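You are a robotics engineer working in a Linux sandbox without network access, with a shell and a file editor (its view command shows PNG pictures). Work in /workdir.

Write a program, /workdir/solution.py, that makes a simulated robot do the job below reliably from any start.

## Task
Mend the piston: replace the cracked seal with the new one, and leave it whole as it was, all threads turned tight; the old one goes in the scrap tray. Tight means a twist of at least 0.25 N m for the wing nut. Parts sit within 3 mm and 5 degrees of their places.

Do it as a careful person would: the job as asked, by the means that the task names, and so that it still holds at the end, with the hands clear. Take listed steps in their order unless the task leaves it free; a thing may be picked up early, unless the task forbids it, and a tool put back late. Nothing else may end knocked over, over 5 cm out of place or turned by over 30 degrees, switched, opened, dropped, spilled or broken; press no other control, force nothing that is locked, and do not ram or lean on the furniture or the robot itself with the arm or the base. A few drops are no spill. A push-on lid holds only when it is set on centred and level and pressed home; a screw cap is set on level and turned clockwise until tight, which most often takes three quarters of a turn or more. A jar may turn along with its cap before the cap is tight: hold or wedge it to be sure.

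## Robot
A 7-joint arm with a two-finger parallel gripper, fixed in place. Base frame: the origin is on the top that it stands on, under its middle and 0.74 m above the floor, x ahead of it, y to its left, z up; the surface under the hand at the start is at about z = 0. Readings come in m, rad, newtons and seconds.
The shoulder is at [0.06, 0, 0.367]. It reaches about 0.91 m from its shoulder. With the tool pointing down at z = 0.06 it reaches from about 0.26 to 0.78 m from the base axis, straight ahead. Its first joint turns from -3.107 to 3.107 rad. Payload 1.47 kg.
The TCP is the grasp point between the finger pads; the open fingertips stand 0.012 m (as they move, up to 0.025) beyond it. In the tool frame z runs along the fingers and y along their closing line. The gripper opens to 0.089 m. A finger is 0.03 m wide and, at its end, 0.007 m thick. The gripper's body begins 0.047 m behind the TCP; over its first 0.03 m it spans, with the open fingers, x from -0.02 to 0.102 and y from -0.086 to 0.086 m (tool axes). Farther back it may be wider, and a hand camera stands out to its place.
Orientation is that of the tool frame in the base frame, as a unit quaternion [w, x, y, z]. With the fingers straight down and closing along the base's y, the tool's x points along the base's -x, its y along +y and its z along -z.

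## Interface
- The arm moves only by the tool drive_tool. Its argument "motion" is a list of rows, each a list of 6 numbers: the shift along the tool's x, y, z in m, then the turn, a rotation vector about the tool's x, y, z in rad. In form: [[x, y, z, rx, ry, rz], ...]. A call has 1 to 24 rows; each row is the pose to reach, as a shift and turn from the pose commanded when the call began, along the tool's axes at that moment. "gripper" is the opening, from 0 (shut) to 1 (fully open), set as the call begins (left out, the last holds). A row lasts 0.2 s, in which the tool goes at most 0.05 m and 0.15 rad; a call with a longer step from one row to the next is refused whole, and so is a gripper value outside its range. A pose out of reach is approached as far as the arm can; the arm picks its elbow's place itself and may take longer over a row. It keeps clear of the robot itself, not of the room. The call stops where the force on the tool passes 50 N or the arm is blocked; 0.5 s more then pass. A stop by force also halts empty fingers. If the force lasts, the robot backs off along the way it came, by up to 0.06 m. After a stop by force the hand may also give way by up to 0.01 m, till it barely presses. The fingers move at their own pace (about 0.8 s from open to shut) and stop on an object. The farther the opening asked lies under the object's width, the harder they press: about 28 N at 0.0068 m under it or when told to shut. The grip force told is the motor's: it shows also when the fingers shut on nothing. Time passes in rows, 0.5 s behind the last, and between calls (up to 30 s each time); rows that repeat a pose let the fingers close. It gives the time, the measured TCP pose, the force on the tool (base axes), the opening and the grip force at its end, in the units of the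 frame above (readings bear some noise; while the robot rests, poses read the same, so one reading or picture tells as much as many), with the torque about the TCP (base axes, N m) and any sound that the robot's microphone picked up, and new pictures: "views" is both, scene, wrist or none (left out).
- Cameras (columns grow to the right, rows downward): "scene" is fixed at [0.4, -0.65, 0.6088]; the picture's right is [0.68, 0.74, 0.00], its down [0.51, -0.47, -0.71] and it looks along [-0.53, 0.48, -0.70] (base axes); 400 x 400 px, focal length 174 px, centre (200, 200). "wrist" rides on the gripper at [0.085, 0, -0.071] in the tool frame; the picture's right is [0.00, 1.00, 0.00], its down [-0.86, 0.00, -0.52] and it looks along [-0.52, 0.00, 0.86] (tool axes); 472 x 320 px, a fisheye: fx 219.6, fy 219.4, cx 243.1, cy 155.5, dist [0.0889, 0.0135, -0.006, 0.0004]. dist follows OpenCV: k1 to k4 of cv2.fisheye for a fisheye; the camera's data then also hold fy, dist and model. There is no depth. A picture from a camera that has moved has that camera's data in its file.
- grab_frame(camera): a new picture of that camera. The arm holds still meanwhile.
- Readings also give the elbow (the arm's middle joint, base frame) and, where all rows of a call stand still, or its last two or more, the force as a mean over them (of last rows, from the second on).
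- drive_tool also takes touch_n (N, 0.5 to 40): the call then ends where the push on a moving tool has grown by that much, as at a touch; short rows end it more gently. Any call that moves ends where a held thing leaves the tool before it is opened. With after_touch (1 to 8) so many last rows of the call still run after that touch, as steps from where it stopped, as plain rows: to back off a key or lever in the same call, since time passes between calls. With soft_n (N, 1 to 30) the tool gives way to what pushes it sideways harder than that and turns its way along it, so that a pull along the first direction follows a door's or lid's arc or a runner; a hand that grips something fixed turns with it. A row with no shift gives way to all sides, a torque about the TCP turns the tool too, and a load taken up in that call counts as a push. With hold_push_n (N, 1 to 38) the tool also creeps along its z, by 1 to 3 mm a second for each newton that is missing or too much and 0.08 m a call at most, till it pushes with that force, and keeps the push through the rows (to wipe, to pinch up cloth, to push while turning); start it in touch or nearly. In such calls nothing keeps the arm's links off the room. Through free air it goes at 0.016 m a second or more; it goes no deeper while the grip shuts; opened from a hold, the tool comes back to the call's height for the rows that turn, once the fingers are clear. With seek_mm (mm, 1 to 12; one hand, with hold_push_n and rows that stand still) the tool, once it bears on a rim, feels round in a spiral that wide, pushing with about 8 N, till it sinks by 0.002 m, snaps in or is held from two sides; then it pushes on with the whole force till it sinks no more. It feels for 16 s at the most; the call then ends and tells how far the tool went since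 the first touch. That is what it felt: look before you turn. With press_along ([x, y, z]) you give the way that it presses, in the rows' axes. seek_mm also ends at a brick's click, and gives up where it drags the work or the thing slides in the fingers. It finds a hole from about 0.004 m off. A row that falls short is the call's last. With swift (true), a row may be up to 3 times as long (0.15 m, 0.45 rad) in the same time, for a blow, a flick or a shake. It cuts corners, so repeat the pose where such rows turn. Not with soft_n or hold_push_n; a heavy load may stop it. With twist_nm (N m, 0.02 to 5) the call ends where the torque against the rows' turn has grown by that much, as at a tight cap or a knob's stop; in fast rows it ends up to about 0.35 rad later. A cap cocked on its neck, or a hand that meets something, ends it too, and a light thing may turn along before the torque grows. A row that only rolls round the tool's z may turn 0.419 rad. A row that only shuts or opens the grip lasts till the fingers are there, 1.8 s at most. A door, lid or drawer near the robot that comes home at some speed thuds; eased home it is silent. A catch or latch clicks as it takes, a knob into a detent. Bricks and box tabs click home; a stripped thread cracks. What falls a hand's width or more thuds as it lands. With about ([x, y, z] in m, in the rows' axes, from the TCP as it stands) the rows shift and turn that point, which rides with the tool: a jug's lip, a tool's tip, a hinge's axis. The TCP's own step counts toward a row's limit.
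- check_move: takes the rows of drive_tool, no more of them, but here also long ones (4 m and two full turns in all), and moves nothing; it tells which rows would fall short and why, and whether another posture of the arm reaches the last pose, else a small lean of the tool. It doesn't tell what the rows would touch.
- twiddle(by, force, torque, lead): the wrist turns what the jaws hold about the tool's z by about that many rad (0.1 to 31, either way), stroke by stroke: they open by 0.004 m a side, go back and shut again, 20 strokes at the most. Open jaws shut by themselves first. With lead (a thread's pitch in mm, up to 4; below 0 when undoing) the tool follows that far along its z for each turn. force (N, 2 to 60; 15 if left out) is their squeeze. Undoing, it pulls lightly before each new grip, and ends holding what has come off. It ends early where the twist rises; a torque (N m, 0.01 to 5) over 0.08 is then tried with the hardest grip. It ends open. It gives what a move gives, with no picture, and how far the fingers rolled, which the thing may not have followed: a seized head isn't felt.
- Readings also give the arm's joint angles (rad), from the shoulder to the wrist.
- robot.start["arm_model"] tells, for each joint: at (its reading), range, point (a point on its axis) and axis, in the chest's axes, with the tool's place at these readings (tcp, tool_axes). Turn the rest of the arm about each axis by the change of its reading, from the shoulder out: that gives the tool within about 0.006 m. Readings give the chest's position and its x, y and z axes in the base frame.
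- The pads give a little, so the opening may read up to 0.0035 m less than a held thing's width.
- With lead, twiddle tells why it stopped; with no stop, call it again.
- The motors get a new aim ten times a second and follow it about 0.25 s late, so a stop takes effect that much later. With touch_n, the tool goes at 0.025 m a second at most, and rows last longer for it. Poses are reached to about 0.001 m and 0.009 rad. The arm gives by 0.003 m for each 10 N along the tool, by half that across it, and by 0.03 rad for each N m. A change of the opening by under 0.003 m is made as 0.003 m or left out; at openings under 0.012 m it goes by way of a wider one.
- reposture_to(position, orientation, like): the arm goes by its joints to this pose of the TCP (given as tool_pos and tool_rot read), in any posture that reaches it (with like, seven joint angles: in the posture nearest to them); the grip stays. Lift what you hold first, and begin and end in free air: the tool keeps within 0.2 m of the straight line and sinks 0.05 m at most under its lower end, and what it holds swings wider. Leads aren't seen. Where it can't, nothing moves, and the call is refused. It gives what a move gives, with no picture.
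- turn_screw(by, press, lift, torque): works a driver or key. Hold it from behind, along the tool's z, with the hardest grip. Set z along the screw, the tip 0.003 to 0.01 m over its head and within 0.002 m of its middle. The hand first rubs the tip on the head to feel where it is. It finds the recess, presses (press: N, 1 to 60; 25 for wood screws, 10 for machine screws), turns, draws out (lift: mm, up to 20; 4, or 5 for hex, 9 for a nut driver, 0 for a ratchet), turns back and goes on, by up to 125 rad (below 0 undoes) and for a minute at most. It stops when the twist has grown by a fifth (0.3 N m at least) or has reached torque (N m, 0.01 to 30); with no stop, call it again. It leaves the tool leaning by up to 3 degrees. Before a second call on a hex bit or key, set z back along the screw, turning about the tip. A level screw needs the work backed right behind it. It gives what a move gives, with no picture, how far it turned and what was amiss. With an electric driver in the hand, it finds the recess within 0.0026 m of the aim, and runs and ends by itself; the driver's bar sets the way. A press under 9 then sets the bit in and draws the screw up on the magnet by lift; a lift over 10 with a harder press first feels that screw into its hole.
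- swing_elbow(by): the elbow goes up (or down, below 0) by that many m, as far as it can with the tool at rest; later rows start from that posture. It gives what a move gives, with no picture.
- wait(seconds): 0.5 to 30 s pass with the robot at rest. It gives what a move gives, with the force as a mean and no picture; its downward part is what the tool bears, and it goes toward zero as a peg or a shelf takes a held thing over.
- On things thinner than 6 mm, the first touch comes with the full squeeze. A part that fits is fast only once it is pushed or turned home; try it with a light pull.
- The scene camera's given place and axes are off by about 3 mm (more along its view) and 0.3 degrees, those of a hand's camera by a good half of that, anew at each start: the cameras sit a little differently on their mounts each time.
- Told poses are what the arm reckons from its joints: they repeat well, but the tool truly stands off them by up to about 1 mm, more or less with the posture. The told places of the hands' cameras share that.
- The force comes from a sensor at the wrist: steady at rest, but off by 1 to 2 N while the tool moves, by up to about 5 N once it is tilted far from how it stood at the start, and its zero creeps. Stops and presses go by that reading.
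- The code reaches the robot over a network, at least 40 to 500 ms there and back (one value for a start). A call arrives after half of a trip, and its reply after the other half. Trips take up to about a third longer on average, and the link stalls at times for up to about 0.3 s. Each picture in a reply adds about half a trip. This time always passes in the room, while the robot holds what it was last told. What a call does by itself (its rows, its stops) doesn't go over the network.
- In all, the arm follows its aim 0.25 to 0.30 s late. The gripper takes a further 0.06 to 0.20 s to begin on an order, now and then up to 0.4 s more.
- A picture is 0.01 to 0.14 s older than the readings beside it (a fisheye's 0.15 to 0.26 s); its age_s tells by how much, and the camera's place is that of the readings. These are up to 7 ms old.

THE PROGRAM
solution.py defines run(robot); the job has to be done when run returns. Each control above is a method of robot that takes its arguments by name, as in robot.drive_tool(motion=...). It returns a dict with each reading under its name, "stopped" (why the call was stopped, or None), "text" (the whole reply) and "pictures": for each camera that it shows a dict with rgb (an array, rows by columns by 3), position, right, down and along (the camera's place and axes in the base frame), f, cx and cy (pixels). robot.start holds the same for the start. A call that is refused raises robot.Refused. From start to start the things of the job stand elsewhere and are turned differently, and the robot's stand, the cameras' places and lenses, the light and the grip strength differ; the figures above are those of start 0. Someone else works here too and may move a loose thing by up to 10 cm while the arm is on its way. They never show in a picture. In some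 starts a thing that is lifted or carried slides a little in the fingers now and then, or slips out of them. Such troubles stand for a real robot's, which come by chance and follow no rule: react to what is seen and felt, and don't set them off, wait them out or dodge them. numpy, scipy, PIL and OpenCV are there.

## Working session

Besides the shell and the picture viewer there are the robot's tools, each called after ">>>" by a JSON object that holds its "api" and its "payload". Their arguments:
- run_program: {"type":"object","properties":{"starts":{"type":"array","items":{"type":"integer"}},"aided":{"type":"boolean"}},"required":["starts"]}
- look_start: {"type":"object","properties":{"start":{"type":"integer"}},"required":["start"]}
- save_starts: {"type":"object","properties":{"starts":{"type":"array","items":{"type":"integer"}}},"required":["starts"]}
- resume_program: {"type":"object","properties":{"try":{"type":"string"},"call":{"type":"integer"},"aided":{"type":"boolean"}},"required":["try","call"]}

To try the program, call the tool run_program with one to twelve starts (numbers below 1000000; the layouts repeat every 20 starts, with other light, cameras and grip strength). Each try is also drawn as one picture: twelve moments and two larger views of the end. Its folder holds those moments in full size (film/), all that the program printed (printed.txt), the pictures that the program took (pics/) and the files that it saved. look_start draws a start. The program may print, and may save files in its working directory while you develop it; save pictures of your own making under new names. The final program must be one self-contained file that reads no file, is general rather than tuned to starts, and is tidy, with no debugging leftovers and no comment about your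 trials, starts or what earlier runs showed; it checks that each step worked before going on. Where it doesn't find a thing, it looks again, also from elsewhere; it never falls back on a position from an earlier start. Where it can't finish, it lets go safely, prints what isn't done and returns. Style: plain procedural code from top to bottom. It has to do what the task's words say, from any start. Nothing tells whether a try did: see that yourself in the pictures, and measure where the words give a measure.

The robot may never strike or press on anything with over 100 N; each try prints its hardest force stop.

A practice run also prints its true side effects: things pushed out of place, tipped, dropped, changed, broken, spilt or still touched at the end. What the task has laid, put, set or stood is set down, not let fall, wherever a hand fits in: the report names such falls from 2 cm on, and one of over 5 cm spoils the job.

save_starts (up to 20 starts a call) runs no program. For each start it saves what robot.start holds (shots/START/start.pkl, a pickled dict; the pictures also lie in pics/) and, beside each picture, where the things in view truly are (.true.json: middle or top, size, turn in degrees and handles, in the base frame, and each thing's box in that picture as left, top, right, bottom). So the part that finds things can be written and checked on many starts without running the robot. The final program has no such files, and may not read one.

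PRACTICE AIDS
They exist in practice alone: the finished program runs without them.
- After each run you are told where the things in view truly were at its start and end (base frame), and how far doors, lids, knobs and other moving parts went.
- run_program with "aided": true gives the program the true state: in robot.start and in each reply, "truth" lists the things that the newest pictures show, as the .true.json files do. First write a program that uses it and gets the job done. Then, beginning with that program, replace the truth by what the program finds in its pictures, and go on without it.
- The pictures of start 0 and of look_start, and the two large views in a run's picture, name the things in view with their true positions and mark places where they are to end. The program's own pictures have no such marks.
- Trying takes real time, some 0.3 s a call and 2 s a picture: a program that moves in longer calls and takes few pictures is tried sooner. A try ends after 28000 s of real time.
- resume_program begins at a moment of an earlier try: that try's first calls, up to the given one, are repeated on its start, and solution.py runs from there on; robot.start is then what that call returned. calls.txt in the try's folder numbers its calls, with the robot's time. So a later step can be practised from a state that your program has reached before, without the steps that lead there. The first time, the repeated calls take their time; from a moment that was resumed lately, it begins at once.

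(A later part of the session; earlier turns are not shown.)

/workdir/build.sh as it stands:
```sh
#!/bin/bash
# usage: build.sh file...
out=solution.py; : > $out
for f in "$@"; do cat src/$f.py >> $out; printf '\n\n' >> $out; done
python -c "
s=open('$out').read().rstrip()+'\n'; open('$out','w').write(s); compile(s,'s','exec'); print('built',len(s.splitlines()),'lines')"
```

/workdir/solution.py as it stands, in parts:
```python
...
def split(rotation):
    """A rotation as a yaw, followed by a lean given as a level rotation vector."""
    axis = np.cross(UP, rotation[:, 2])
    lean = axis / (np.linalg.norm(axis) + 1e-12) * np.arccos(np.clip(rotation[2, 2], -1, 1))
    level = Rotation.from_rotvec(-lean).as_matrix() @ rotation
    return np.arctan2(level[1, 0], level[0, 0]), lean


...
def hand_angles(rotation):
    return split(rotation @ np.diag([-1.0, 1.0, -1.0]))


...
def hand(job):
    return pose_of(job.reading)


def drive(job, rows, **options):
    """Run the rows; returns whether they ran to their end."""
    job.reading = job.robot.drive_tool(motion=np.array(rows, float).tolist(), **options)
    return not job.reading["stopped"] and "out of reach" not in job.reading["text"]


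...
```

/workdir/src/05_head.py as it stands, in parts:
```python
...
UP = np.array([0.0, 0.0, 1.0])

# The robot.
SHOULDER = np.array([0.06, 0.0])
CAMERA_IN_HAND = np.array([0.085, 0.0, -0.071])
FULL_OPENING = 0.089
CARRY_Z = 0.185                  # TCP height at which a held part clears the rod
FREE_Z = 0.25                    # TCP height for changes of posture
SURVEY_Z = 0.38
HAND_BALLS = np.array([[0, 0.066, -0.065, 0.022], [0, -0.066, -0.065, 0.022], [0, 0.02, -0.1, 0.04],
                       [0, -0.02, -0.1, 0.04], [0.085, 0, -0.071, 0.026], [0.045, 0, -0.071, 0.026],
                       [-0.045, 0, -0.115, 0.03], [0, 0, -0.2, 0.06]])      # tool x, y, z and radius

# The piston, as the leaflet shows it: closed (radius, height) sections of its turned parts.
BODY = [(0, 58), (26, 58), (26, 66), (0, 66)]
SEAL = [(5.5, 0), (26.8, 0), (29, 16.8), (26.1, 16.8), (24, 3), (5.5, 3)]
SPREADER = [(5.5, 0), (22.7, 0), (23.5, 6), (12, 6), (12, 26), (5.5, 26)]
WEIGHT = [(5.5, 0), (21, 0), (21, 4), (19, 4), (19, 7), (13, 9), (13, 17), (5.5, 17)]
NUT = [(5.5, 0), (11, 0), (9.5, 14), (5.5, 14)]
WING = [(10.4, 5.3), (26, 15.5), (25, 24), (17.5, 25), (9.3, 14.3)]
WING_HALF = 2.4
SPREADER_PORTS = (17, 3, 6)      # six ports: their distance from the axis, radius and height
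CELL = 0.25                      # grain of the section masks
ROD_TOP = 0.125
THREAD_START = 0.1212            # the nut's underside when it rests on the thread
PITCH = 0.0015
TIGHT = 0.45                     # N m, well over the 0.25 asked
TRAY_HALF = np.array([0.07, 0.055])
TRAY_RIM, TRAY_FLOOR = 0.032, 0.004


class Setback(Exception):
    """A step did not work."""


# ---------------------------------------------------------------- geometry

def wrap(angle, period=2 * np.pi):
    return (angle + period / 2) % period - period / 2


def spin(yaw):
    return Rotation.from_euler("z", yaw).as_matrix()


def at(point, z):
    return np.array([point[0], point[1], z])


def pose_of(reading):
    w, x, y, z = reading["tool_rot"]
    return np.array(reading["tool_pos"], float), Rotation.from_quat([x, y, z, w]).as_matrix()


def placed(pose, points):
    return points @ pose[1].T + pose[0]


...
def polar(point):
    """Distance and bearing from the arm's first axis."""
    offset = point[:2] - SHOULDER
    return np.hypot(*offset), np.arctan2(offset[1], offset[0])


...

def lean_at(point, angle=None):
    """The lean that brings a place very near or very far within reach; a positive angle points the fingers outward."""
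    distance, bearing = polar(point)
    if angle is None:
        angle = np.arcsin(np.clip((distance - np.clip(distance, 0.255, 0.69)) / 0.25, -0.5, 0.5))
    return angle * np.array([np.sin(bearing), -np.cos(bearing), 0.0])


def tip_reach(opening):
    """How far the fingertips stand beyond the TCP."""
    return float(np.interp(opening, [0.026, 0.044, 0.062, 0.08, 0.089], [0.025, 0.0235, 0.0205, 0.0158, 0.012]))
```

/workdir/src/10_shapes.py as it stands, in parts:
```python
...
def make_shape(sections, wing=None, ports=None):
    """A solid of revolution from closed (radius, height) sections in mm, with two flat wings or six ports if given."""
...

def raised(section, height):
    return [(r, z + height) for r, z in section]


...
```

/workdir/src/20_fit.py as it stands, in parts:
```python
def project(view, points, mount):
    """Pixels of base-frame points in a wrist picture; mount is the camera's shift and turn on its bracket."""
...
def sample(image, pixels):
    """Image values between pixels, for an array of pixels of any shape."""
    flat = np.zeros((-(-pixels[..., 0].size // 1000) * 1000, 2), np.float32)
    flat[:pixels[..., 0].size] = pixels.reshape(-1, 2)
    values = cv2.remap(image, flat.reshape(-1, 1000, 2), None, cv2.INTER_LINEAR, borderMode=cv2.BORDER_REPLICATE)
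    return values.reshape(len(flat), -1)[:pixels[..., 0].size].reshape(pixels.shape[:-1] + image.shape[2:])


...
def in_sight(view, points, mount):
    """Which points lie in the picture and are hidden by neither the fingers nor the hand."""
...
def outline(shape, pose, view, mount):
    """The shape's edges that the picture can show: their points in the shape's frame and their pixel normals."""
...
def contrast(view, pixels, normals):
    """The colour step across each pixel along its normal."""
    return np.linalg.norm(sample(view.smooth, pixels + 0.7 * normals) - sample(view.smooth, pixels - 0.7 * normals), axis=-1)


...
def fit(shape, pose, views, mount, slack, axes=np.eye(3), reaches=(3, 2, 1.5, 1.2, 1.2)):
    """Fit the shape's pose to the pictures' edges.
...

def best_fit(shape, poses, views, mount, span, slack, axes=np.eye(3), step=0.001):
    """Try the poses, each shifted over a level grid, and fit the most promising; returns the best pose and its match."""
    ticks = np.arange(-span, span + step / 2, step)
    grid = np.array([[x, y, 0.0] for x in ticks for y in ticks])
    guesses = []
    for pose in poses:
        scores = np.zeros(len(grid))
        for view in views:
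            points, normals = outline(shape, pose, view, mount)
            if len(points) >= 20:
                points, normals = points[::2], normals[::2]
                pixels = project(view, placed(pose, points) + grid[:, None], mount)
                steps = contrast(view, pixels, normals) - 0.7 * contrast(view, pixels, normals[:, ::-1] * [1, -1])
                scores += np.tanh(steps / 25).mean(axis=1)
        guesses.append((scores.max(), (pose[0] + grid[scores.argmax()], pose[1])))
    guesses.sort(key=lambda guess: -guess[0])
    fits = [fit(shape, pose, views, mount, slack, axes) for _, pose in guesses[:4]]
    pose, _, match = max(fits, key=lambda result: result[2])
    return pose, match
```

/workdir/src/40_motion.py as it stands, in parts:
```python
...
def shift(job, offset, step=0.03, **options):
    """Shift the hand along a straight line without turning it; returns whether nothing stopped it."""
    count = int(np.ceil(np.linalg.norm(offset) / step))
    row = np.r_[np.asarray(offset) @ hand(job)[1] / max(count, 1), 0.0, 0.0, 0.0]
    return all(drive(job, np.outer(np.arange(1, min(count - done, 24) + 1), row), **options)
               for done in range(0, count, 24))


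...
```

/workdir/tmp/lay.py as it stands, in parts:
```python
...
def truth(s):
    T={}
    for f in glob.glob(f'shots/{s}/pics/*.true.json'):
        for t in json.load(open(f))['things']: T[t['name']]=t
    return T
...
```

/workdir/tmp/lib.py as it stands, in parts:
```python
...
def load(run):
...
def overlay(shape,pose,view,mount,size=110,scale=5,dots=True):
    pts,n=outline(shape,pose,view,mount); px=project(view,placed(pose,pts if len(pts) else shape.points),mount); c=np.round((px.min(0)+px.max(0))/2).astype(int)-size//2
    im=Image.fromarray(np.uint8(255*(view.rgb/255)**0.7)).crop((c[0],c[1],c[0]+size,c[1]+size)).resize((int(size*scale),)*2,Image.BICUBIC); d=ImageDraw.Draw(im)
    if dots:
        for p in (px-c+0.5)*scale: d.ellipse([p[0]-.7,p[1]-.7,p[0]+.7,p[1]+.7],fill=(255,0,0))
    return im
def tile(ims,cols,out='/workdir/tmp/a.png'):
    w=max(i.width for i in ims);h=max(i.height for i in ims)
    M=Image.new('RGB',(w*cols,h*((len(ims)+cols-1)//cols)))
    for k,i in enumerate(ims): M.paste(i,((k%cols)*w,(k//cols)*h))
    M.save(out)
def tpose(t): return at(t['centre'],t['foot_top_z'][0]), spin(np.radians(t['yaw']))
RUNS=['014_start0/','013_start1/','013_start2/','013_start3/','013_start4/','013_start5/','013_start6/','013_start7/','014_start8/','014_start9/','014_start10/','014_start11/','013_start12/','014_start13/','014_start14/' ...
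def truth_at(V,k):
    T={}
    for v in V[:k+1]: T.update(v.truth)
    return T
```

```bash
cd /workdir && tail -22 runs/014_start9/log.txt | cut -c1-170; sed -n '/===== park wing/,+8p' runs/014_start9/log.txt | cut -c1-150; cp solution.py tmp/solution_aided.py; cp -r src tmp/src_aided
cat > src/81_try.py <<'E'
def run(robot):
    job = SimpleNamespace(robot=robot, reading=robot.start)
    for k in range(40):
        drive(job, [[0, 0, 0, 0, 0, 0.015]])
        job.reading = robot.wait(seconds=0.5)
        r = job.reading
        print(k, "%.1f" % np.degrees(hand_angles(hand(job)[1])[0]), r["moment"][2], r["opening"], r["ft_force"], [l for l in r["text"].split("\n") if "ound" in l or "crack" in l])
E
./build.sh 05_head 40_motion 81_try
```

```text
do up 0.1123 0.0211 [-0.03, -0.03, 0.02] [-0.1, 0.4, 0.2] True
   #311 drive 736.8 [ 105.6 -389.   141.1] y-11 0.0643 [-0.2, 0.1, -0.3] 0.0 
   #312 drive 741.9 [ 106.  -388.9  140.3] y154 0.0643 [-0.1, 0.1, -0.4] 0.0 
   #313 drive 743.2 [ 105.5 -389.2  140.2] y170 0.0643 [0.0, 0.4, -0.3] 0.01 
   #314 drive 745.2 [ 105.4 -389.   140.3] y170 0.0216 [-0.3, -0.7, -0.3] 0.02 
   #315 drive 749.1 [ 105.5 -389.   140.3] y134 0.0216 [0.4, 0.1, -0.2] -0.1 stopped in row 11: the torque grew by the amount asked; the commanded pose is now the measure
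do up 0.1122 0.0216 [-0.03, 0.0, -0.1] [0.4, 0.1, -0.2] False
   #316 drive 754.7 [ 105.6 -389.   140.8] y124 0.0211 [-0.1, -0.2, 0.1] 0.14 
   #317 drive 760.4 [ 105.7 -389.2  141.1] y113 0.0211 [0.2, 0.5, 2.9] 0.14 
   #318 drive 766.1 [ 105.7 -389.1  141.3] y103 0.0211 [0.4, 0.4, 2.7] 0.2 
   #319 drive 774.6 [ 105.7 -389.1  141.3] y92 0.0211 [-0.7, 0.2, 3.0] 0.45 
   #320 drive 782.2 [ 105.8 -389.1  141.3] y81 0.0216 [-2.0, 2.2, 5.3] 0.62 
   #321 drive 787.4 [ 105.8 -389.1  141.2] y77 0.0216 [-0.3, -0.8, -0.1] 0.44 stopped in row 13: the torque grew by the amount asked; the commanded pose is now the measur
   #322 drive 788.5 [ 105.8 -389.1  141.2] y77 0.0216 [-0.9, 0.2, 1.7] 0.52 
   #323 wait 789.8 [ 105.8 -389.1  141.2] y77 0.0216 [-0.9, 0.6, 2.1] 0.49 
tight 0.0216 [0.27, 0.09, 0.49] [-0.9, 0.6, 2.1]
   #324 drive 791.5 [ 105.7 -388.9  141.1] y76 0.064 [-0.2, 0.1, -0.3] 0.0 
   #325 drive 792.8 [ 105.4 -388.9  185.1] y76 0.064 [-0.3, 0.0, -0.5] 0.0 
   #326 drive 793.9 [ 105.7 -388.8  201.8] y76 0.064 [-0.3, 0.4, -0.5] 0.0 
   #327 drive 795.3 [ 105.7 -388.9  201.7] y76 0.0888 [-0.2, 0.3, -0.5] 0.0 
   #328 drive 796.4 [ 105.7 -388.9  201.7] y76 0.0888 [-0.2, 0.2, -0.3] 0.0 
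   #329 drive 798.3 [ 106.  -388.4  299.9] y76 0.0888 [-0.4, 0.0, -0.5] 0.0 
===== park wing nut
   #22 drive 41.2 [ 106.1 -388.5  184.8] y-30 0.0888 [0.2, -0.1, -0.2] 0.0 
   #23 drive 42.5 [ 106.  -388.5  185.3] y-45 0.064 [-0.1, -0.1, 0.0] 0.0 
   #24 drive 43.5 [ 105.6 -389.3  165.1] y-45 0.064 [0.0, 0.0, 0.1] 0.01 
   #25 drive 45.0 [ 105.8 -388.8  139.8] y-45 0.064 [-0.1, 0.0, 0.2] 0.01 
   #26 drive 46.7 [ 105.7 -389.   140.1] y-45 0.0216 [-0.5, -0.4, 0.1] 0.02 
   #27 drive 52.4 [ 105.4 -388.8  141.8] y142 0.0211 [-1.2, 3.0, 3.4] -0.04 
   #28 drive 54.9 [ 105.3 -389.2  142. ] y-156 0.0211 [-2.3, -0.8, 2.4] -0.02 
   #29 drive 56.3 [ 106.3 -389.4  140.6] y-156 0.0637 [-0.1, 0.0, 0.0] 0.0 
built 221 lines
```

>>> {"api": "resume_program", "payload": {"try": "runs/014_start9", "call": 323, "aided": true}}

```text
start 9: the program ran to its end; ended at 887 s after 80 calls; force stops 0; side effects: pp nut is still touched; picture: runs/015_start9/film.png
truly, at the start (base frame, m): seal middle [0.274, -0.403, 0.009], turned -117.0 degrees; spreader middle [0.106, -0.389, 0.082], turned 135.0 degrees; valve weight middle [0.106, -0.389, 0.104], turned 135.0 degrees; wing nut middle [0.106, -0.389, 0.125], turned 135.0 degrees; cracked seal middle [0.106, -0.389, 0.074], turned 135.0 degrees; scrap tray top [0.338, -0.538, 0.004], turned 151.0 degrees; scrap tray middle [0.338, -0.538, 0.016], turned 151.0 degrees
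truly, at the end (base frame, m): piston body middle [0.106, -0.389, 0.059], turned 134.0 degrees; seal middle [0.107, -0.389, 0.074], turned 179.0 degrees; spreader middle [0.106, -0.389, 0.082], turned 73.0 degrees; valve weight middle [0.106, -0.389, 0.104], turned 133.0 degrees; wing nut middle [0.106, -0.389, 0.125], turned 78.0 degrees; cracked seal middle [0.338, -0.538, 0.013], turned 106.0 degrees; scrap tray top [0.338, -0.538, 0.004], turned 151.0 degrees; leaflet middle [-0.1, -0.616, 0.133], turned 138.0 degrees; scrap tray middle [0.338, -0.538, 0.016], turned 151.0 degrees; frog middle [0.219, -0.106, 0.038], turned 147.0 degrees
0 76.2 0.64 0.0216 [-0.7, -1.4, -0.4] []
1 75.3 0.71 0.0221 [-0.7, -1.2, -0.5] []
2 74.9 0.71 0.0221 [-0.3, -1.9, -0.4] []
3 74.0 0.73 0.0221 [-0.4, -1.9, -0.7] []
4 73.0 0.71 0.0221 [-1.7, 2.0, 2.2] []
5 72.3 0.79 0.0221 [-0.7, -2.1, -0.4] []
6 71.4 0.77 0.0224 [-1.4, 1.4, 0.6] []
7 70.7 0.83 0.0224 [-0.5, -2.1, -0.3] []
8 69.8 0.81 0.0224 [-1.6, 1.7, 2.5] []
9 69.1 0.85 0.0224 [-0.7, -1.6, -0.2] []
10 68.2 0.85 0.0224 [-0.9, -2.0, -0.4] []
11 67.2 0.88 0.0227 [-1.0, -2.1, -0.7] []
12 66.5 0.84 0.0224 [-0.9, -2.1, -0.3] []
13 65.3 0.89 0.0227 [-1.5, -0.7, -0.4] []
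14 64.8 0.83 0.0227 [-1.6, 1.3, 2.2] []
15 63.8 0.89 0.0227 [-1.3, -0.2, 1.0] []
16 63.0 0.89 0.0227 [-1.6, 1.0, 1.7] []
17 61.8 0.9 0.0232 [-0.9, -1.8, -0.3] []
18 61.3 0.88 0.0232 [-1.2, -0.4, 0.9] []
19 60.3 0.92 0.0232 [-1.7, 1.4, 2.6] []
20 59.6 0.89 0.0232 [-1.5, 1.1, 1.7] []
21 58.7 0.91 0.0237 [-1.0, -2.0, -0.3] []
22 57.6 0.91 0.0237 [-0.7, -1.9, -0.3] []
23 57.1 0.88 0.0237 [-1.1, -0.2, 1.2] []
24 56.1 0.94 0.0237 [-1.2, -0.5, 0.9] []
25 55.2 0.88 0.024 [-1.0, -1.2, -0.5] []
26 54.3 0.93 0.024 [-1.2, -0.4, -0.4] []
27 53.6 0.91 0.024 [-1.1, -0.8, -0.2] []
28 52.6 0.93 0.0243 [-0.9, -1.6, -0.3] []
29 51.8 0.91 0.0243 [-0.9, -1.3, 0.4] []
30 50.9 0.93 0.0243 [-1.2, -0.8, -0.1] []
31 50.1 0.96 0.0248 [-1.1, 1.3, 2.2] []
32 49.1 0.97 0.0248 [-1.3, -0.1, 1.2] []
33 48.5 0.94 0.0248 [-1.4, -0.5, -0.3] []
34 47.6 0.94 0.0253 [-1.5, 0.2, -0.6] []
35 46.8 0.93 0.0253 [-1.5, -1.1, -0.2] []
36 45.9 0.94 0.0253 [-1.6, -0.9, -0.4] []
37 45.0 1.0 0.0256 [-1.6, 1.0, 1.7] []
38 44.2 0.99 0.0256 [-1.3, -0.7, 0.5] []
39 43.3 0.97 0.0256 [-1.4, 0.5, -0.2] []
```

```bash
cd /workdir && cat > src/81_try.py <<'E'
def show(job, tag):
    drive(job, [np.zeros(6)], views="wrist")
    T = {t["name"]: t for t in job.reading["truth"] if "centre" in t}
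    print(tag, np.round(hand(job)[0], 4), job.reading["ft_force"], [(T[n]["centre"], T[n]["yaw"], T[n]["tilt"]) for n in ("spreader", "cracked seal") if n in T])

def run(robot):
    job = SimpleNamespace(robot=robot, reading=robot.start)
    show(job, "start")
    shift(job, 0.012 * UP, step=0.004); show(job, "lift")
    shift(job, -0.016 * UP, step=0.001, touch_n=3); show(job, "down")
    drive(job, [[0, 0, 0, 0, 0, a] for a in (0.1, 0.2, 0.3, 0.4)]); show(job, "twist")
    shift(job, 0.012 * UP, step=0.004); show(job, "lift")
    drive(job, [[0, 0, 0, a, 0, 0] for a in (0.1, 0.2)]); show(job, "tilt")
    shift(job, -0.016 * UP, step=0.001, touch_n=4); show(job, "down")
    shift(job, 0.008 * UP, step=0.004); show(job, "lift")
    shift(job, -0.016 * UP, step=0.001, touch_n=10); show(job, "down10")
    shift(job, 0.008 * UP, step=0.004); show(job, "lift")
    shift(job, 0.012 * UP, step=0.004); show(job, "lift")
E
./build.sh 05_head 40_motion 81_try
```

```text
built 232 lines
```

>>> {"api": "resume_program", "payload": {"try": "runs/014_start13", "call": 171, "aided": true}}

```text
start 13: the program ran to its end; ended at 421 s after 21 calls; force stops 0; side effects: pp spreader is still touched; picture: runs/016_start13/film.png
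truly, at the start (base frame, m): seal middle [0.313, -0.444, 0.009], turned -3.0 degrees; spreader middle [0.177, -0.46, 0.082], turned 135.0 degrees; valve weight middle [0.177, -0.46, 0.104], turned 135.0 degrees; wing nut middle [0.177, -0.46, 0.125], turned 135.0 degrees; cracked seal middle [0.177, -0.46, 0.074], turned 135.0 degrees; scrap tray top [0.245, -0.674, 0.004], turned 130.0 degrees; frog middle [0.29, -0.177, 0.038], turned 147.0 degrees
truly, at the end (base frame, m): piston body middle [0.177, -0.46, 0.059], turned 135.0 degrees; seal middle [0.313, -0.444, 0.009], turned -3.0 degrees; spreader middle [0.329, -0.544, 0.04], turned 125.0 degrees; valve weight middle [0.112, -0.348, 0.009], turned 131.0 degrees; wing nut middle [0.232, -0.365, 0.013], turned 117.0 degrees; cracked seal middle [0.331, -0.544, 0.032], turned 125.0 degrees; scrap tray top [0.245, -0.674, 0.004], turned 130.0 degrees; scrap tray middle [0.245, -0.674, 0.016], turned 130.0 degrees; frog middle [0.29, -0.177, 0.038], turned 147.0 degrees; leaflet middle [-0.015, -0.758, 0.133], turned 132.0 degrees
start [ 0.3242 -0.545   0.043 ] [0.2, 0.0, 0.1] [([0.324, -0.545, 0.016], 150.0, 0), ([0.324, -0.545, 0.008], 150.0, 0)]
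lift [ 0.3243 -0.5449  0.0553] [0.4, 0.0, -1.4] [([0.324, -0.545, 0.029], 150.0, 0), ([0.324, -0.545, 0.02], 150.0, 0)]
down [ 0.324  -0.5453  0.0431] [0.4, -0.1, 0.1] [([0.324, -0.545, 0.016], 150.0, 0), ([0.324, -0.545, 0.008], 150.0, 0)]
twist [ 0.3244 -0.5452  0.043 ] [-0.1, 0.1, -0.1] [([0.324, -0.545, 0.016], 127.0, 0), ([0.324, -0.545, 0.008], 127.0, 0)]
lift [ 0.3243 -0.5448  0.0548] [0.4, -0.1, -1.4] [([0.324, -0.545, 0.028], 127.0, 0), ([0.324, -0.545, 0.02], 127.0, 0)]
tilt [ 0.3238 -0.5452  0.0548] [0.5, -0.2, -1.3] [([0.329, -0.545, 0.029], 126.0, 11), ([0.33, -0.545, 0.021], 126.0, 11)]
down [ 0.3245 -0.5455  0.047 ] [0.6, -0.1, 0.2] [([0.33, -0.545, 0.021], 126.0, 11), ([0.331, -0.545, 0.013], 126.0, 11)]
lift [ 0.3241 -0.5447  0.0551] [0.6, -0.2, -1.3] [([0.329, -0.544, 0.029], 126.0, 11), ([0.331, -0.544, 0.021], 126.0, 11)]
down10 [ 0.3243 -0.5443  0.0462] [0.7, -0.3, -1.5] [([0.329, -0.544, 0.02], 125.0, 10), ([0.33, -0.543, 0.013], 125.0, 9)]
lift [ 0.3245 -0.545   0.0539] [0.6, -0.3, -1.6] [([0.329, -0.544, 0.028], 125.0, 10), ([0.331, -0.544, 0.02], 125.0, 10)]
lift [ 0.3244 -0.5451  0.0657] [0.6, -0.4, -1.5] [([0.329, -0.544, 0.04], 125.0, 10), ([0.331, -0.544, 0.032], 125.0, 10)]
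```

```bash
cd /workdir && python - <<'E'
s=open('src/05_head.py').read()
a=s.index('# The robot.'); b=s.index('class Setback')
s=s[:a]+'''# The robot.
SHOULDER = np.array([0.06, 0.0])
CAMERA_IN_HAND = np.array([0.085, 0.0, -0.071])
FULL_OPENING = 0.089
SWING_OPENING = 0.064            # the fingers pass round the nut's wings
WRIST_BACK = 0.25                # from the TCP back to the wrist
WRIST_REACH = (0.255, 0.69)      # how near and far from the first axis the wrist works low over the table
CARRY_Z = 0.185                  # TCP height at which a held part clears the rod
HIGH_Z = 0.33                    # TCP height that clears everything on the table
SURVEY_Z = 0.38
HAND_BALLS = np.array([[0, 0.066, -0.065, 0.022], [0, -0.066, -0.065, 0.022], [0, 0.02, -0.1, 0.04],
                       [0, -0.02, -0.1, 0.04], [0.085, 0, -0.071, 0.026], [0.045, 0, -0.071, 0.026],
                       [-0.045, 0, -0.115, 0.03], [0, 0, -0.2, 0.06]])      # tool x, y, z and radius

# The piston: closed (radius, height) sections of its turned parts, and the outline of a wing.
BODY = [(0, 58), (26, 58), (26, 66), (0, 66)]
SEAL = [(5.5, 0), (26.8, 0), (29, 16.8), (26.1, 16.8), (24, 3), (5.5, 3)]
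SPREADER = [(5.5, 0), (22.7, 0), (23.5, 6), (12, 6), (12, 26), (5.5, 26)]
WEIGHT = [(5.5, 0), (21, 0), (21, 4), (19, 4), (19, 7), (13, 9), (13, 17), (5.5, 17)]
NUT = [(5.5, 0), (11, 0), (9.5, 14), (5.5, 14)]
WING = [(10.4, 5.3), (26, 15.5), (25, 24), (17.5, 25), (9.3, 14.3)]
WING_HALF = 2.4
SPREADER_PORTS = (17, 3, 6)      # six ports: their distance from the axis, radius and height
CELL = 0.25                      # grain of the section masks
ROD_TOP = 0.125
THREAD_START = 0.1212            # the nut's underside when it rests on the thread
PITCH = 0.0015
TIGHT = 0.45                     # N m, well over the 0.25 asked
BLOCK_HALF, BLOCK_TOP = np.array([0.045, 0.033]), 0.028
TRAY_HALF, TRAY_RIM, TRAY_FLOOR = np.array([0.069, 0.054]), 0.032, 0.004

# Tints: brightness, redness and yellowness against the table's, each as the usual values and their spread.
BRASS = ((-0.35, 0.17, 0.54), (0.6, 0.08, 0.21))
DEEP_BRASS = ((-0.55, 0.22, 0.88), (0.7, 0.1, 0.25))
IRON = ((-0.65, -0.045, -0.11), (0.35, 0.06, 0.08))
OLD_LEATHER = ((-1.13, 0.05, 0.02), (0.3, 0.08, 0.1))
NEW_LEATHER = ((-0.42, 0.29, 0.33), (0.45, 0.07, 0.13))
GREEN = ((-0.7, -0.21, 0.0), (0.5, 0.09, 0.1))
GRAIN = 0.0025                   # cell size of the maps in which things are searched
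CLUTTER_GRAIN = 0.008
MATCH = 0.33                     # share of a model's edges that a picture has to show


'''+s[b:]
a=s.index('def lean_at'); b=s.index('def tip_reach')
s=s[:a]+'''def outward_lean(point, angle):
    """The lean that points the fingers away from the robot by this angle."""
    bearing = polar(point)[1]
    return angle * np.array([np.sin(bearing), -np.cos(bearing), 0.0])


def lean_at(point):
    """The lean that brings a place very near or very far within reach."""
    distance = polar(point)[0]
    return outward_lean(point, np.arcsin(np.clip((distance - np.clip(distance, *WRIST_REACH)) / WRIST_BACK, -0.5, 0.5)))


'''+s[b:]
s=s.replace('''def pose_of(reading):''','''def apart(points, point):
    """Level distance."""
    return np.linalg.norm(np.asarray(points)[..., :2] - point[:2], axis=-1)


def level_grid(middle, half, step):
    """A square of points on the table."""
    ticks = step * np.arange(-round(half / step), round(half / step) + 1)
    return at(middle, 0.0) + np.stack([*np.meshgrid(ticks, ticks), np.zeros((len(ticks),) * 2)], axis=-1)


def pose_of(reading):''')
open('src/05_head.py','w').write(s.rstrip()+'\n')

s=open('src/10_shapes.py').read()
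s=s[:s.index('def raised')]+'''def make_rim(half, height):
    """The four straight edges of a level rectangle."""
    sides = [(np.array([x, y]), np.array([-y, x])) for x, y in ((1, 0), (0, 1), (-1, 0), (0, -1))]
    steps = np.linspace(-0.85, 0.85, 40)
    return SimpleNamespace(points=np.array([at((out + t * along) * half, height) for out, along in sides for t in steps]),
                           tangents=np.array([at(along, 0.0) for _, along in sides for _ in steps]),
                           walls=[], body=np.zeros((640, 160), bool), wings=None)


def whole_piston():
    def raised(section, height):
        return [(r, z + height) for r, z in section]

    return make_shape([BODY, raised(SEAL, 66), raised(SPREADER, 69), raised(WEIGHT, 95), raised(NUT, 112)],
                      wing=raised(WING, 112))


def make_part(name, shape, tint, seat, width, tips, period=None):
    """seat: its height on the rod; width, tips: it is gripped where it is that wide, with the fingertips that high over
    its underside; period: the turn after which it looks the same, if it is not round."""
    return SimpleNamespace(name=name, shape=shape, tint=tint, seat=seat, width=width, tips=tips, period=period,
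                           radius=shape.points[:, 0].max(), height=shape.points[:, 2].max(),
                           pose=None, in_hand=None, seen_in_hand=None, held_width=None)


def make_parts():
    return SimpleNamespace(
        nut=make_part("wing nut", make_shape([NUT], wing=WING), BRASS, 0.112, 0.0212, 0.003, np.pi),
        weight=make_part("valve weight", make_shape([WEIGHT]), IRON, 0.095, 0.026, 0.0098),
        spreader=make_part("spreader", make_shape([SPREADER], ports=SPREADER_PORTS), DEEP_BRASS, 0.069, 0.024, 0.0155,
                           np.pi / 3),
        old_seal=make_part("cracked seal", make_shape([SEAL]), OLD_LEATHER, 0.066, 0.0576, 0.004),
        new_seal=make_part("seal", make_shape([SEAL]), NEW_LEATHER, 0.066, 0.0576, 0.004))
'''
open('src/10_shapes.py','w').write(s)

s=open('src/20_fit.py').read()
s='# ---------------------------------------------------------------- fitting models to wrist pictures\n\n'+s.replace('\n\n\n\n\ndef best_fit','\n\n\ndef best_fit')
s=s.replace('''    ticks = np.arange(-span, span + step / 2, step)
    grid = np.array([[x, y, 0.0] for x in ticks for y in ticks])
''','''    grid = level_grid(np.zeros(2), span, step).reshape(-1, 3)
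''').replace('span, slack, axes=np.eye(3), step=0.001','span, slack, step=0.0015').replace('fits = [fit(shape, pose, views, mount, slack, axes)','fits = [fit(shape, pose, views, mount, slack)')
open('src/20_fit.py','w').write(s)
E
cat > src/30_find.py <<'E'
# ---------------------------------------------------------------- finding things by their tint

def tints(view, mount):
    """Each pixel's brightness, redness and yellowness, as log ratios to those of the table."""
    logs = np.log(view.smooth + 6.0)
    image = np.stack([logs.mean(axis=-1), logs[..., 0] - logs[..., 1], logs[..., 1] - logs[..., 2]], axis=-1)
    points = level_grid(view.place, 0.2, 0.01)
    values = sample(image, project(view, points, mount))[in_sight(view, points, mount)]
    table = np.median(values, axis=0)
    for _ in range(4):
        nearest = np.argsort(np.linalg.norm((values - table) / [0.3, 0.04, 0.06], axis=1))
        table = np.median(values[nearest[:len(values) // 2]], axis=0)
    return image - table


def likeness(view, mount, tint):
    """How well each pixel agrees with a tint."""
    return np.float32(np.exp(-0.5 * (((tints(view, mount) - tint[0]) / tint[1]) ** 2).sum(axis=-1)))


def bareness(view, mount):
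    """Which pixels show bare table, lit or shaded: not coloured, pale or black, and not among sharp edges like print."""
    bright, red, yellow = np.moveaxis(cv2.GaussianBlur(tints(view, mount), (0, 0), 0.8), -1, 0)
    odd = (np.abs(red) > 0.09) | (np.abs(yellow) > 0.14) | (bright - 3 * red - 3 * yellow > 0.42) | (bright < -0.9)
    odd = np.uint8(odd | (np.hypot(*np.gradient(bright)) > 0.045))
    for operation, size in ((cv2.MORPH_CLOSE, 21), (cv2.MORPH_OPEN, 7)):
        odd = cv2.morphologyEx(odd, operation, cv2.getStructuringElement(cv2.MORPH_ELLIPSE, (size, size)))
    return np.float32(1 - odd)


def seen_mean(views, maps, points, mount):
    """The mean of one map for each view, over the views that see the points; it shrinks where few do."""
    seen = np.array([in_sight(view, points, mount) for view in views])
    return (np.array(maps) * seen).sum(axis=0) / (seen.sum(axis=0) + 0.5)


def layer(views, measure, points, mount, *arguments):
    """A measure of the pictures, looked up at a level grid of points."""
    maps = [sample(measure(view, mount, *arguments), project(view, points, mount)) for view in views]
    return np.float32(seen_mean(views, maps, points, mount))


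def ring_mean(image, inner, outer):
    """The mean of a map between two distances from each cell."""
    distance = np.linalg.norm(level_grid(np.zeros(2), outer, GRAIN), axis=-1)
    kernel = np.float32((distance >= inner) & (distance <= outer))
    return cv2.filter2D(image, -1, kernel / kernel.sum(), borderType=cv2.BORDER_CONSTANT)


def peaks(grid, scores, count):
    """The places of a map's best few local maxima, with their scores."""
    found = []
    for _ in range(count):
        best = np.unravel_index(scores.argmax(), scores.shape)
        found.append((grid[best], scores[best]))
        scores = np.where(apart(grid, grid[best]) < 0.025, -np.inf, scores)
    return found


def spot_piston(views, mount, middle):
    """The piston's rough pose, or None: brass at the nut's height over a green block, with bare table around."""
    grid = level_grid(middle, 0.5, GRAIN)
    scores = (ring_mean(layer(views, likeness, grid + 0.122 * UP, mount, BRASS), 0, 0.011)
              * ring_mean(layer(views, likeness, grid + BLOCK_TOP * UP, mount, GREEN), 0.02, 0.04)
              * ring_mean(layer(views, bareness, grid, mount), 0.09, 0.13))
    (spot, score), = peaks(grid, scores, 1)
    pose, match = best_fit(whole_piston(), [(spot, spin(yaw)) for yaw in np.arange(12) * np.pi / 12], views, mount, 0.014,
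                           [0.004, 0.004, 0, 0, 0, 0.15], step=0.002)
    note("spot piston", pose[0], float(score), match)
    return pose if match > 0.2 and score * match > 0.003 else None


def spot_tray(views, mount, middle):
    """The tray's pose, or None, from the four straight edges of its rim."""
    grid, rim, maps = level_grid(middle, 0.45, GRAIN), make_rim(TRAY_HALF, TRAY_RIM), []
    for view in views:
        dy, dx = np.gradient(sample(view.smooth, project(view, grid + TRAY_RIM * UP, mount)), axis=(0, 1))
        doubled = ((dx + 1j * dy) ** 2).mean(axis=-1)
        maps.append(doubled / (np.abs(doubled) + 6.0 ** 2))
    edges, guesses = seen_mean(views, maps, grid + TRAY_RIM * UP, mount), []
    for yaw in np.arange(0, np.pi, 0.06):
        kernel = np.zeros((81, 81), np.float32)
        column, row = np.round(rim.points @ spin(yaw).T / GRAIN + 40).astype(int).T[:2]
        np.add.at(kernel, (row, column), np.where(rim.tangents[:, 1] != 0, 1.0, -1.0))
        scores = cv2.filter2D(np.float32((edges * np.exp(-2j * yaw)).real), -1, kernel, borderType=cv2.BORDER_CONSTANT)
        (spot, score), = peaks(grid, scores, 1)
        guesses.append((score, (spot, spin(yaw))))
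    guesses.sort(key=lambda guess: -guess[0])
    pose, match = best_fit(rim, [pose for _, pose in guesses[:6]], views, mount, 0.002, [0.004, 0.004, 0, 0, 0, 0.1], 0.002)
    note("spot tray", pose[0], match)
    return pose if match > 0.4 else None


def part_spots(part, views, mount, middle):
    """Likely places of a loose part, best first: patches of its tint and size that stand out from their surroundings."""
    grid = level_grid(middle, 0.45, GRAIN)
    alike = layer(views, likeness, grid + 0.01 * UP, mount, part.tint)
    scores = ring_mean(alike, 0, part.width / 2) - ring_mean(alike, part.radius + 0.006, part.radius + 0.014)
    note("spots", part.name, [(np.round(spot[:2] * 1000), round(float(score), 2)) for spot, score in peaks(grid, scores, 6)])
    return [spot for spot, score in peaks(grid, scores, 6) if score > 0.08]


def recognise(part, places, views, mount, span, height_slack=0.0):
    """The pose of the part if it stands upright within span of one of the places, else None."""
    turns = np.arange(0, part.period, 0.13) if part.period else [0.0]
    across = max(0.0005, min(span, 0.003))
    pose, match = best_fit(part.shape, [(place, spin(turn)) for place in places for turn in turns], views, mount, span,
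                           [across, across, height_slack, 0, 0, 0.1 * bool(part.period)])
    shades = []
    for view in views:
        points = placed(pose, outline(part.shape, pose, view, mount)[0] * [0.85, 0.85, 1.0])
        shades += list(sample(likeness(view, mount, part.tint), project(view, points, mount))) if len(points) else []
    note("recognise", part.name, pose[0], np.degrees(split(pose[1])[0]), match, float(np.mean(shades or [0])))
    return pose if match > MATCH and np.mean(shades) > 0.1 else None
E
cat > tmp/s12.py <<'E'
exec(open('/workdir/tmp/lib.py').read())
exec(open('/workdir/src/30_find.py').read())
out=[]
def note(*a): out.append(a)
P=make_parts(); Z=np.zeros(6)
for run in RUNS[int(sys.argv[1])::2]:
    V,m,rod=load(run); S=[v for v in V if v.tag=='survey']; T=truth_at(V,6); out.clear()
    pose=spot_piston(S,Z,S[2].place); s=f'{run[4:-1]:8} piston {np.linalg.norm(pose[0]-rod)*1000:.1f} {out[0][2]:.3f} {out[0][3]:.2f}'
    K=[v for v in V if v.tag=='stack']; mm=Z
    pose,match=best_fit(whole_piston(),[pose],K,mm,.006,[.003,.003,0,0,0,.1])
    for _ in range(2): pose,mm,match=fit(whole_piston(),pose,K,mm,[.005,.005,0,0,0,.1]+[.002]*3+[.003]*3)
    s+=f' close {np.linalg.norm(pose[0]-rod)*1000:.2f} {match:.2f}'
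    bp,bm=best_fit(make_rim(BLOCK_HALF,BLOCK_TOP),[(rod,spin(a)) for a in np.arange(0,np.pi,.05)],K,m,0,[0,0,0,0,0,.1])
    s+=f" block {np.degrees(wrap(split(bp[1])[0]-split(pose[1])[0],np.pi)):.0f} {bm:.2f}"
    idx=[k for k,v in enumerate(V) if v.tag=='resurvey']
    if idx:
        S=[V[k] for k in idx]; T=truth_at(V,idx[-1])
        for p in vars(P).values():
            tp=tpose(T[p.name]); part_spots(p,S,m,rod); C=out[-1][2]
            e=[np.linalg.norm(c/1000-tp[0][:2]) for c,_ in C]; k=int(np.argmin(e)); wrong=max(sc for (c,sc),d in zip(C,e) if d>.02)
            s+=f' | {p.name[:4]} #{k} {e[k]*1000:.0f} {C[k][1]:.2f}/{wrong:.2f}'
    print(s,flush=True)
E
python tmp/s12.py 0 > tmp/o0 & python tmp/s12.py 1 > tmp/o1; wait; cat tmp/o0 tmp/o1
```

```text
start0   piston 2.0 0.061 0.37 close 0.00 0.48 block 14 0.17 | wing #1 5 0.38/0.41 | valv #0 2 0.58/0.32 | spre #0 8 0.51/0.44 | crac #0 2 0.48/0.11 | seal #0 3 0.55/0.13
start2   piston 1.1 0.076 0.39 close 0.01 0.47 block 12 0.19
start4   piston 3.4 0.038 0.38 close 0.01 0.47 block 12 0.18
start6   piston 1.2 0.047 0.40 close 0.02 0.46 block 10 0.18
start8   piston 2.8 0.060 0.37 close 0.00 0.45 block 9 0.17 | wing #0 5 0.32/0.26 | valv #0 2 0.49/0.40 | spre #0 4 0.51/0.46 | crac #0 1 0.35/0.20 | seal #0 2 0.54/0.14
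start10  piston 4.0 0.067 0.35 close 0.00 0.48 block 11 0.17 | wing #0 4 0.36/0.33 | valv #0 2 0.53/0.24 | spre #1 8 0.43/0.47 | crac #0 2 0.46/0.18 | seal #0 3 0.51/0.12
start12  piston 1.1 0.062 0.38 close 0.02 0.45 block 11 0.16
start14  piston 4.6 0.032 0.33 close 0.00 0.44 block 2 0.18 | wing #0 4 0.36/0.29 | valv #0 1 0.50/0.26 | spre #0 7 0.44/0.44 | crac #0 9 0.39/0.13 | seal #0 4 0.41/0.16
start16  piston 1.1 0.059 0.36 close 0.00 0.41 block 0 0.21 | wing #0 4 0.37/0.24 | valv #0 6 0.46/0.22 | spre #1 7 0.55/0.58 | crac #0 2 0.42/0.22 | seal #0 3 0.48/0.10
start18  piston 2.5 0.048 0.38 close 0.56 0.30 block 9 0.15 | wing #1 4 0.25/0.35 | valv #0 0 0.47/0.27 | spre #0 6 0.47/0.41 | crac #0 3 0.44/0.28 | seal #0 2 0.42/0.10
start1   piston 1.8 0.064 0.34 close 0.02 0.48 block -5 0.19
start3   piston 1.8 0.085 0.26 close 0.01 0.37 block -8 0.17
start5   piston 2.0 0.035 0.33 close 0.03 0.45 block 14 0.15
start7   piston 3.5 0.056 0.34 close 0.01 0.43 block 5 0.14
start9   piston 0.8 0.055 0.32 close 0.01 0.35 block 10 0.13 | wing #0 2 0.33/0.28 | valv #0 1 0.55/0.29 | spre #0 10 0.48/0.43 | crac #0 4 0.40/0.32 | seal #0 2 0.31/0.08
start11  piston 1.2 0.083 0.31 close 0.00 0.40 block 7 0.18 | wing #0 1 0.49/0.33 | valv #0 3 0.53/0.38 | spre #0 8 0.55/0.52 | crac #0 4 0.48/0.12 | seal #0 4 0.57/0.13
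start13  piston 0.7 0.083 0.32 close 0.00 0.38 block 10 0.15 | wing #0 4 0.41/0.36 | valv #0 5 0.52/0.28 | spre #0 8 0.49/0.46 | crac #5 3 0.05/0.09 | seal #0 2 0.48/0.20
start15  piston 2.5 0.027 0.33 close 0.00 0.40 block 11 0.16 | wing #1 2 0.44/0.47 | valv #0 4 0.44/0.29 | spre #1 8 0.46/0.46 | crac #0 11 0.36/0.28 | seal #0 3 0.33/0.09
start17  piston 0.6 0.063 0.35 close 0.00 0.42 block -4 0.15 | wing #0 2 0.38/0.32 | valv #0 0 0.52/0.36 | spre #0 9 0.37/0.37 | crac #0 5 0.35/0.15 | seal #0 2 0.55/0.11
start19  piston 3.0 0.050 0.29 close 0.00 0.33 block 14 0.13 | wing #0 2 0.35/0.23 | valv #0 2 0.61/0.30 | spre #0 11 0.43/0.37 | crac #0 3 0.45/0.16 | seal #0 0 0.45/0.12
```

```bash
cd /workdir && cat > tmp/s13.py <<'E'
exec(open('/workdir/tmp/lib.py').read())
V,m,rod=load('014_start0/'); K=[v for v in V if v.tag=='stack']+[v for v in V if v.tag in('after scrap cracked seal','after fit_back seal','after park spreader','after park valve weight')]
yaw=np.radians(V[3].truth['wing nut']['yaw'])
tile([overlay(make_rim(BLOCK_HALF,BLOCK_TOP),(rod,spin(yaw)),v,m,150,3) for v in K],4)
E
python tmp/s13.py
```

```text
(no output)
```

View /workdir/tmp/a.png

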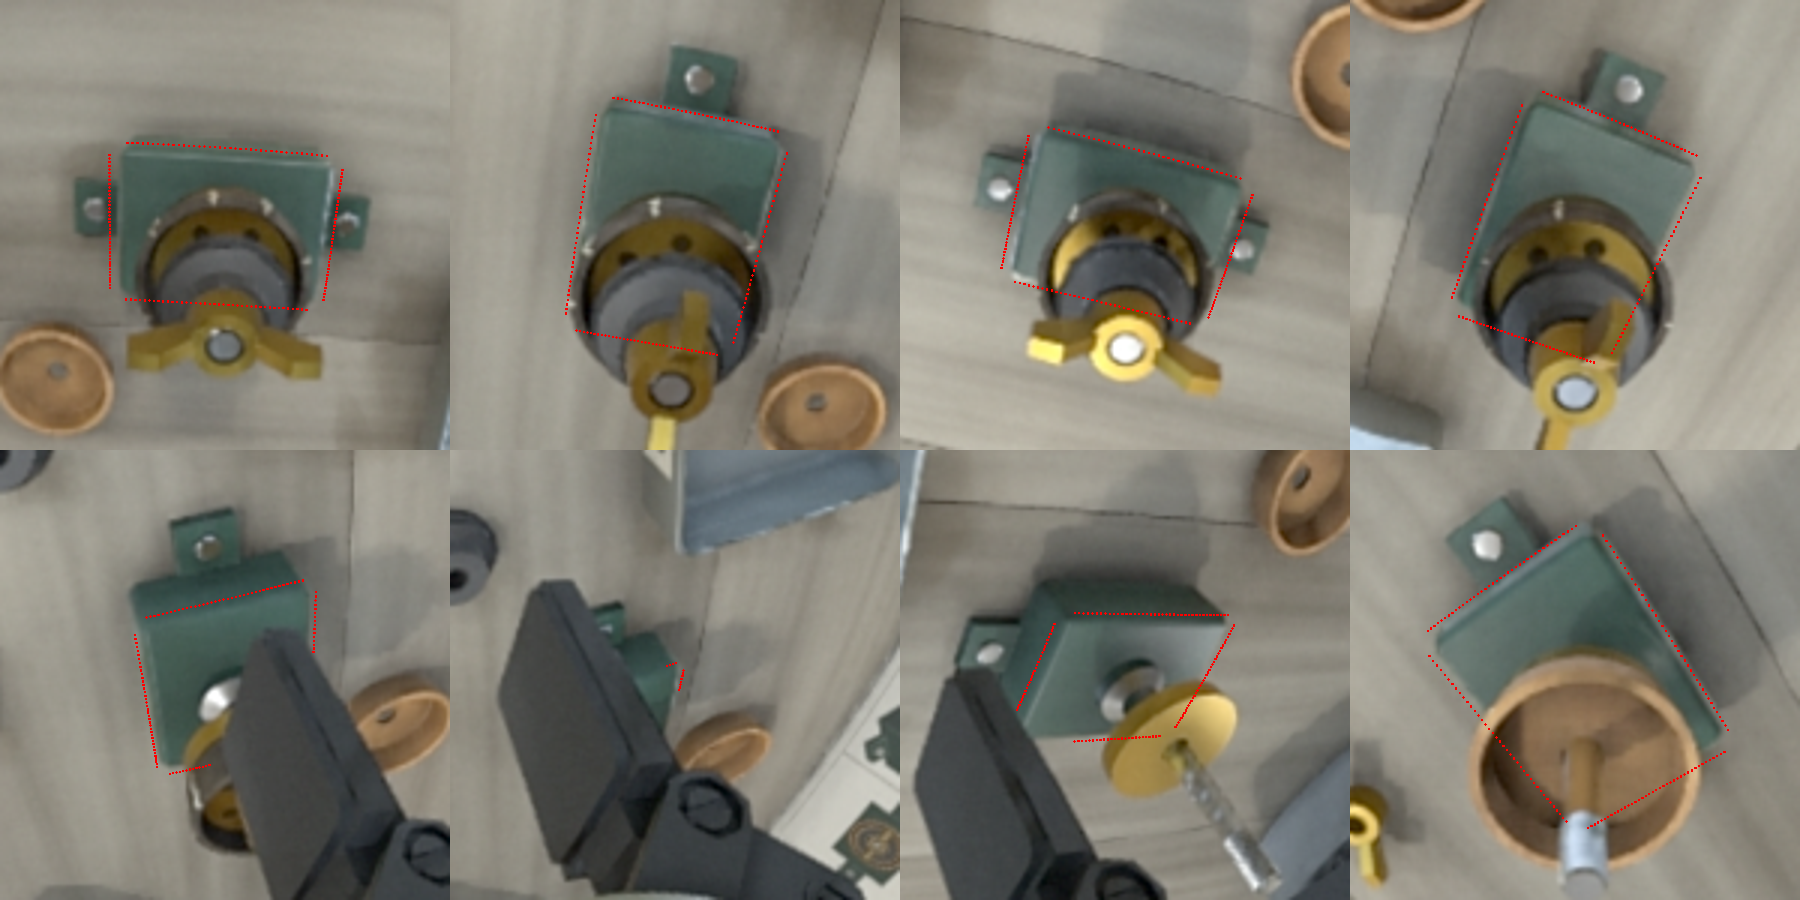

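```bash
cd /workdir && cat > tmp/s14.py <<'E'
exec(open('/workdir/tmp/lib.py').read())
exec(open('/workdir/src/30_find.py').read())
note=lambda *a:0
D=[]
for run in RUNS[:8]:
    V,m,rod=load(run); D.append(([v for v in V if v.tag=='stack'],m,rod,np.radians(truth_at(V,6)['wing nut']['yaw'])))
res=[]
for z in (.022,.024,.026,.028):
  for hx in np.arange(.040,.046,.001):
    for hy in np.arange(.029,.034,.001):
        sh=make_rim(np.array([hx,hy]),z); t=0
        for K,m,rod,yaw in D:
            for v in K:
                p=placed((rod,spin(yaw)),sh.points); px=project(v,p,m); a=project(v,p+sh.tangents@spin(yaw).T*1e-3,m)-px; a/=np.linalg.norm(a,axis=1,keepdims=True)
                t+=np.tanh(contrast(v,px,a[:,::-1]*[1,-1])/30).mean()
        res.append((round(t/32,3),z,round(hx,3),round(hy,3)))
print(sorted(res)[::-1][:6])
Z=np.zeros(6)
for k in (18,19,9,3,0):
    V,m,rod=load(RUNS[k]); S=[v for v in V if v.tag=='survey']; K=[v for v in V if v.tag=='stack']
    p0=spot_piston(S,Z,S[2].place)
    for name,reaches in (('std',(3,2,1.5,1.2,1.2)),('wide',(6,4,3,2,1.5,1.2,1.2))):
        pose,mm=p0,Z; s=''
        for _ in range(4):
            pose,mm,match=fit(whole_piston(),pose,K,mm,[.005,.005,0,0,0,.1]+[.002]*3+[.003]*3,reaches=reaches); s+=f' {np.linalg.norm(pose[0]-rod)*1000:.2f}/{match:.2f}'
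        print(k,name,s,np.round(mm*1000,1),np.round(m*1000,1))
E
python tmp/s14.py
```

```text
[(np.float32(0.411), 0.028, np.float64(0.042), np.float64(0.031)), (np.float32(0.408), 0.026, np.float64(0.042), np.float64(0.031)), (np.float32(0.398), 0.028, np.float64(0.042), np.float64(0.032)), (np.float32(0.398), 0.026, np.float64(0.042), np.float64(0.032)), (np.float32(0.394), 0.028, np.float64(0.042), np.float64(0.03)), (np.float32(0.394), 0.024, np.float64(0.042), np.float64(0.031))]
18 std  0.14/0.42 0.00/0.44 0.00/0.44 0.00/0.43 [ 1.6 -0.2  1.  -6.   3.4  1.9] [ 1.6  0.1  1.1 -4.4  3.3  1.8]
18 wide  0.00/0.44 0.00/0.44 0.00/0.43 0.00/0.43 [ 1.6 -0.2  1.  -6.1  3.4  2. ] [ 1.6  0.1  1.1 -4.4  3.3  1.8]
19 std  2.03/0.19 0.47/0.27 0.01/0.33 0.00/0.33 [ 0.8  1.   2.  -4.2  2.9  1.8] [ 0.8  1.1  2.  -3.8  3.   1.8]
19 wide  0.01/0.33 0.00/0.33 0.00/0.33 0.00/0.33 [ 0.7  0.8  1.9 -5.4  3.4  2.2] [ 0.8  1.1  2.  -3.8  3.   1.8]
9 std  0.01/0.35 0.00/0.35 0.00/0.36 0.00/0.35 [-1.  -2.3  3.  -6.4  4.3  2.7] [-0.9 -2.   3.1 -4.2  3.5  2.3]
9 wide  0.01/0.35 0.00/0.35 0.00/0.36 0.00/0.36 [-1.  -2.3  3.  -6.3  4.2  2.7] [-0.9 -2.   3.1 -4.2  3.5  2.3]
3 std  0.01/0.38 0.01/0.37 0.01/0.37 0.02/0.37 [ 1.5  0.4 -1.4 -4.6  1.1  0.1] [ 1.5  0.5 -1.3 -3.4  0.8  0.1]
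3 wide  0.01/0.38 0.01/0.37 0.01/0.37 0.02/0.37 [ 1.5  0.4 -1.4 -4.5  1.2  0.2] [ 1.5  0.5 -1.3 -3.4  0.8  0.1]
0 std  0.25/0.39 0.00/0.48 0.00/0.48 0.00/0.48 [-1.7 -0.   0.1 -2.9  0.   0.7] [-1.7  0.   0.2 -2.5  0.1  0.6]
0 wide  0.00/0.48 0.00/0.48 0.00/0.48 0.00/0.48 [-1.7 -0.1  0.1 -3.2 -0.   0.8] [-1.7  0.   0.2 -2.5  0.1  0.6]
```

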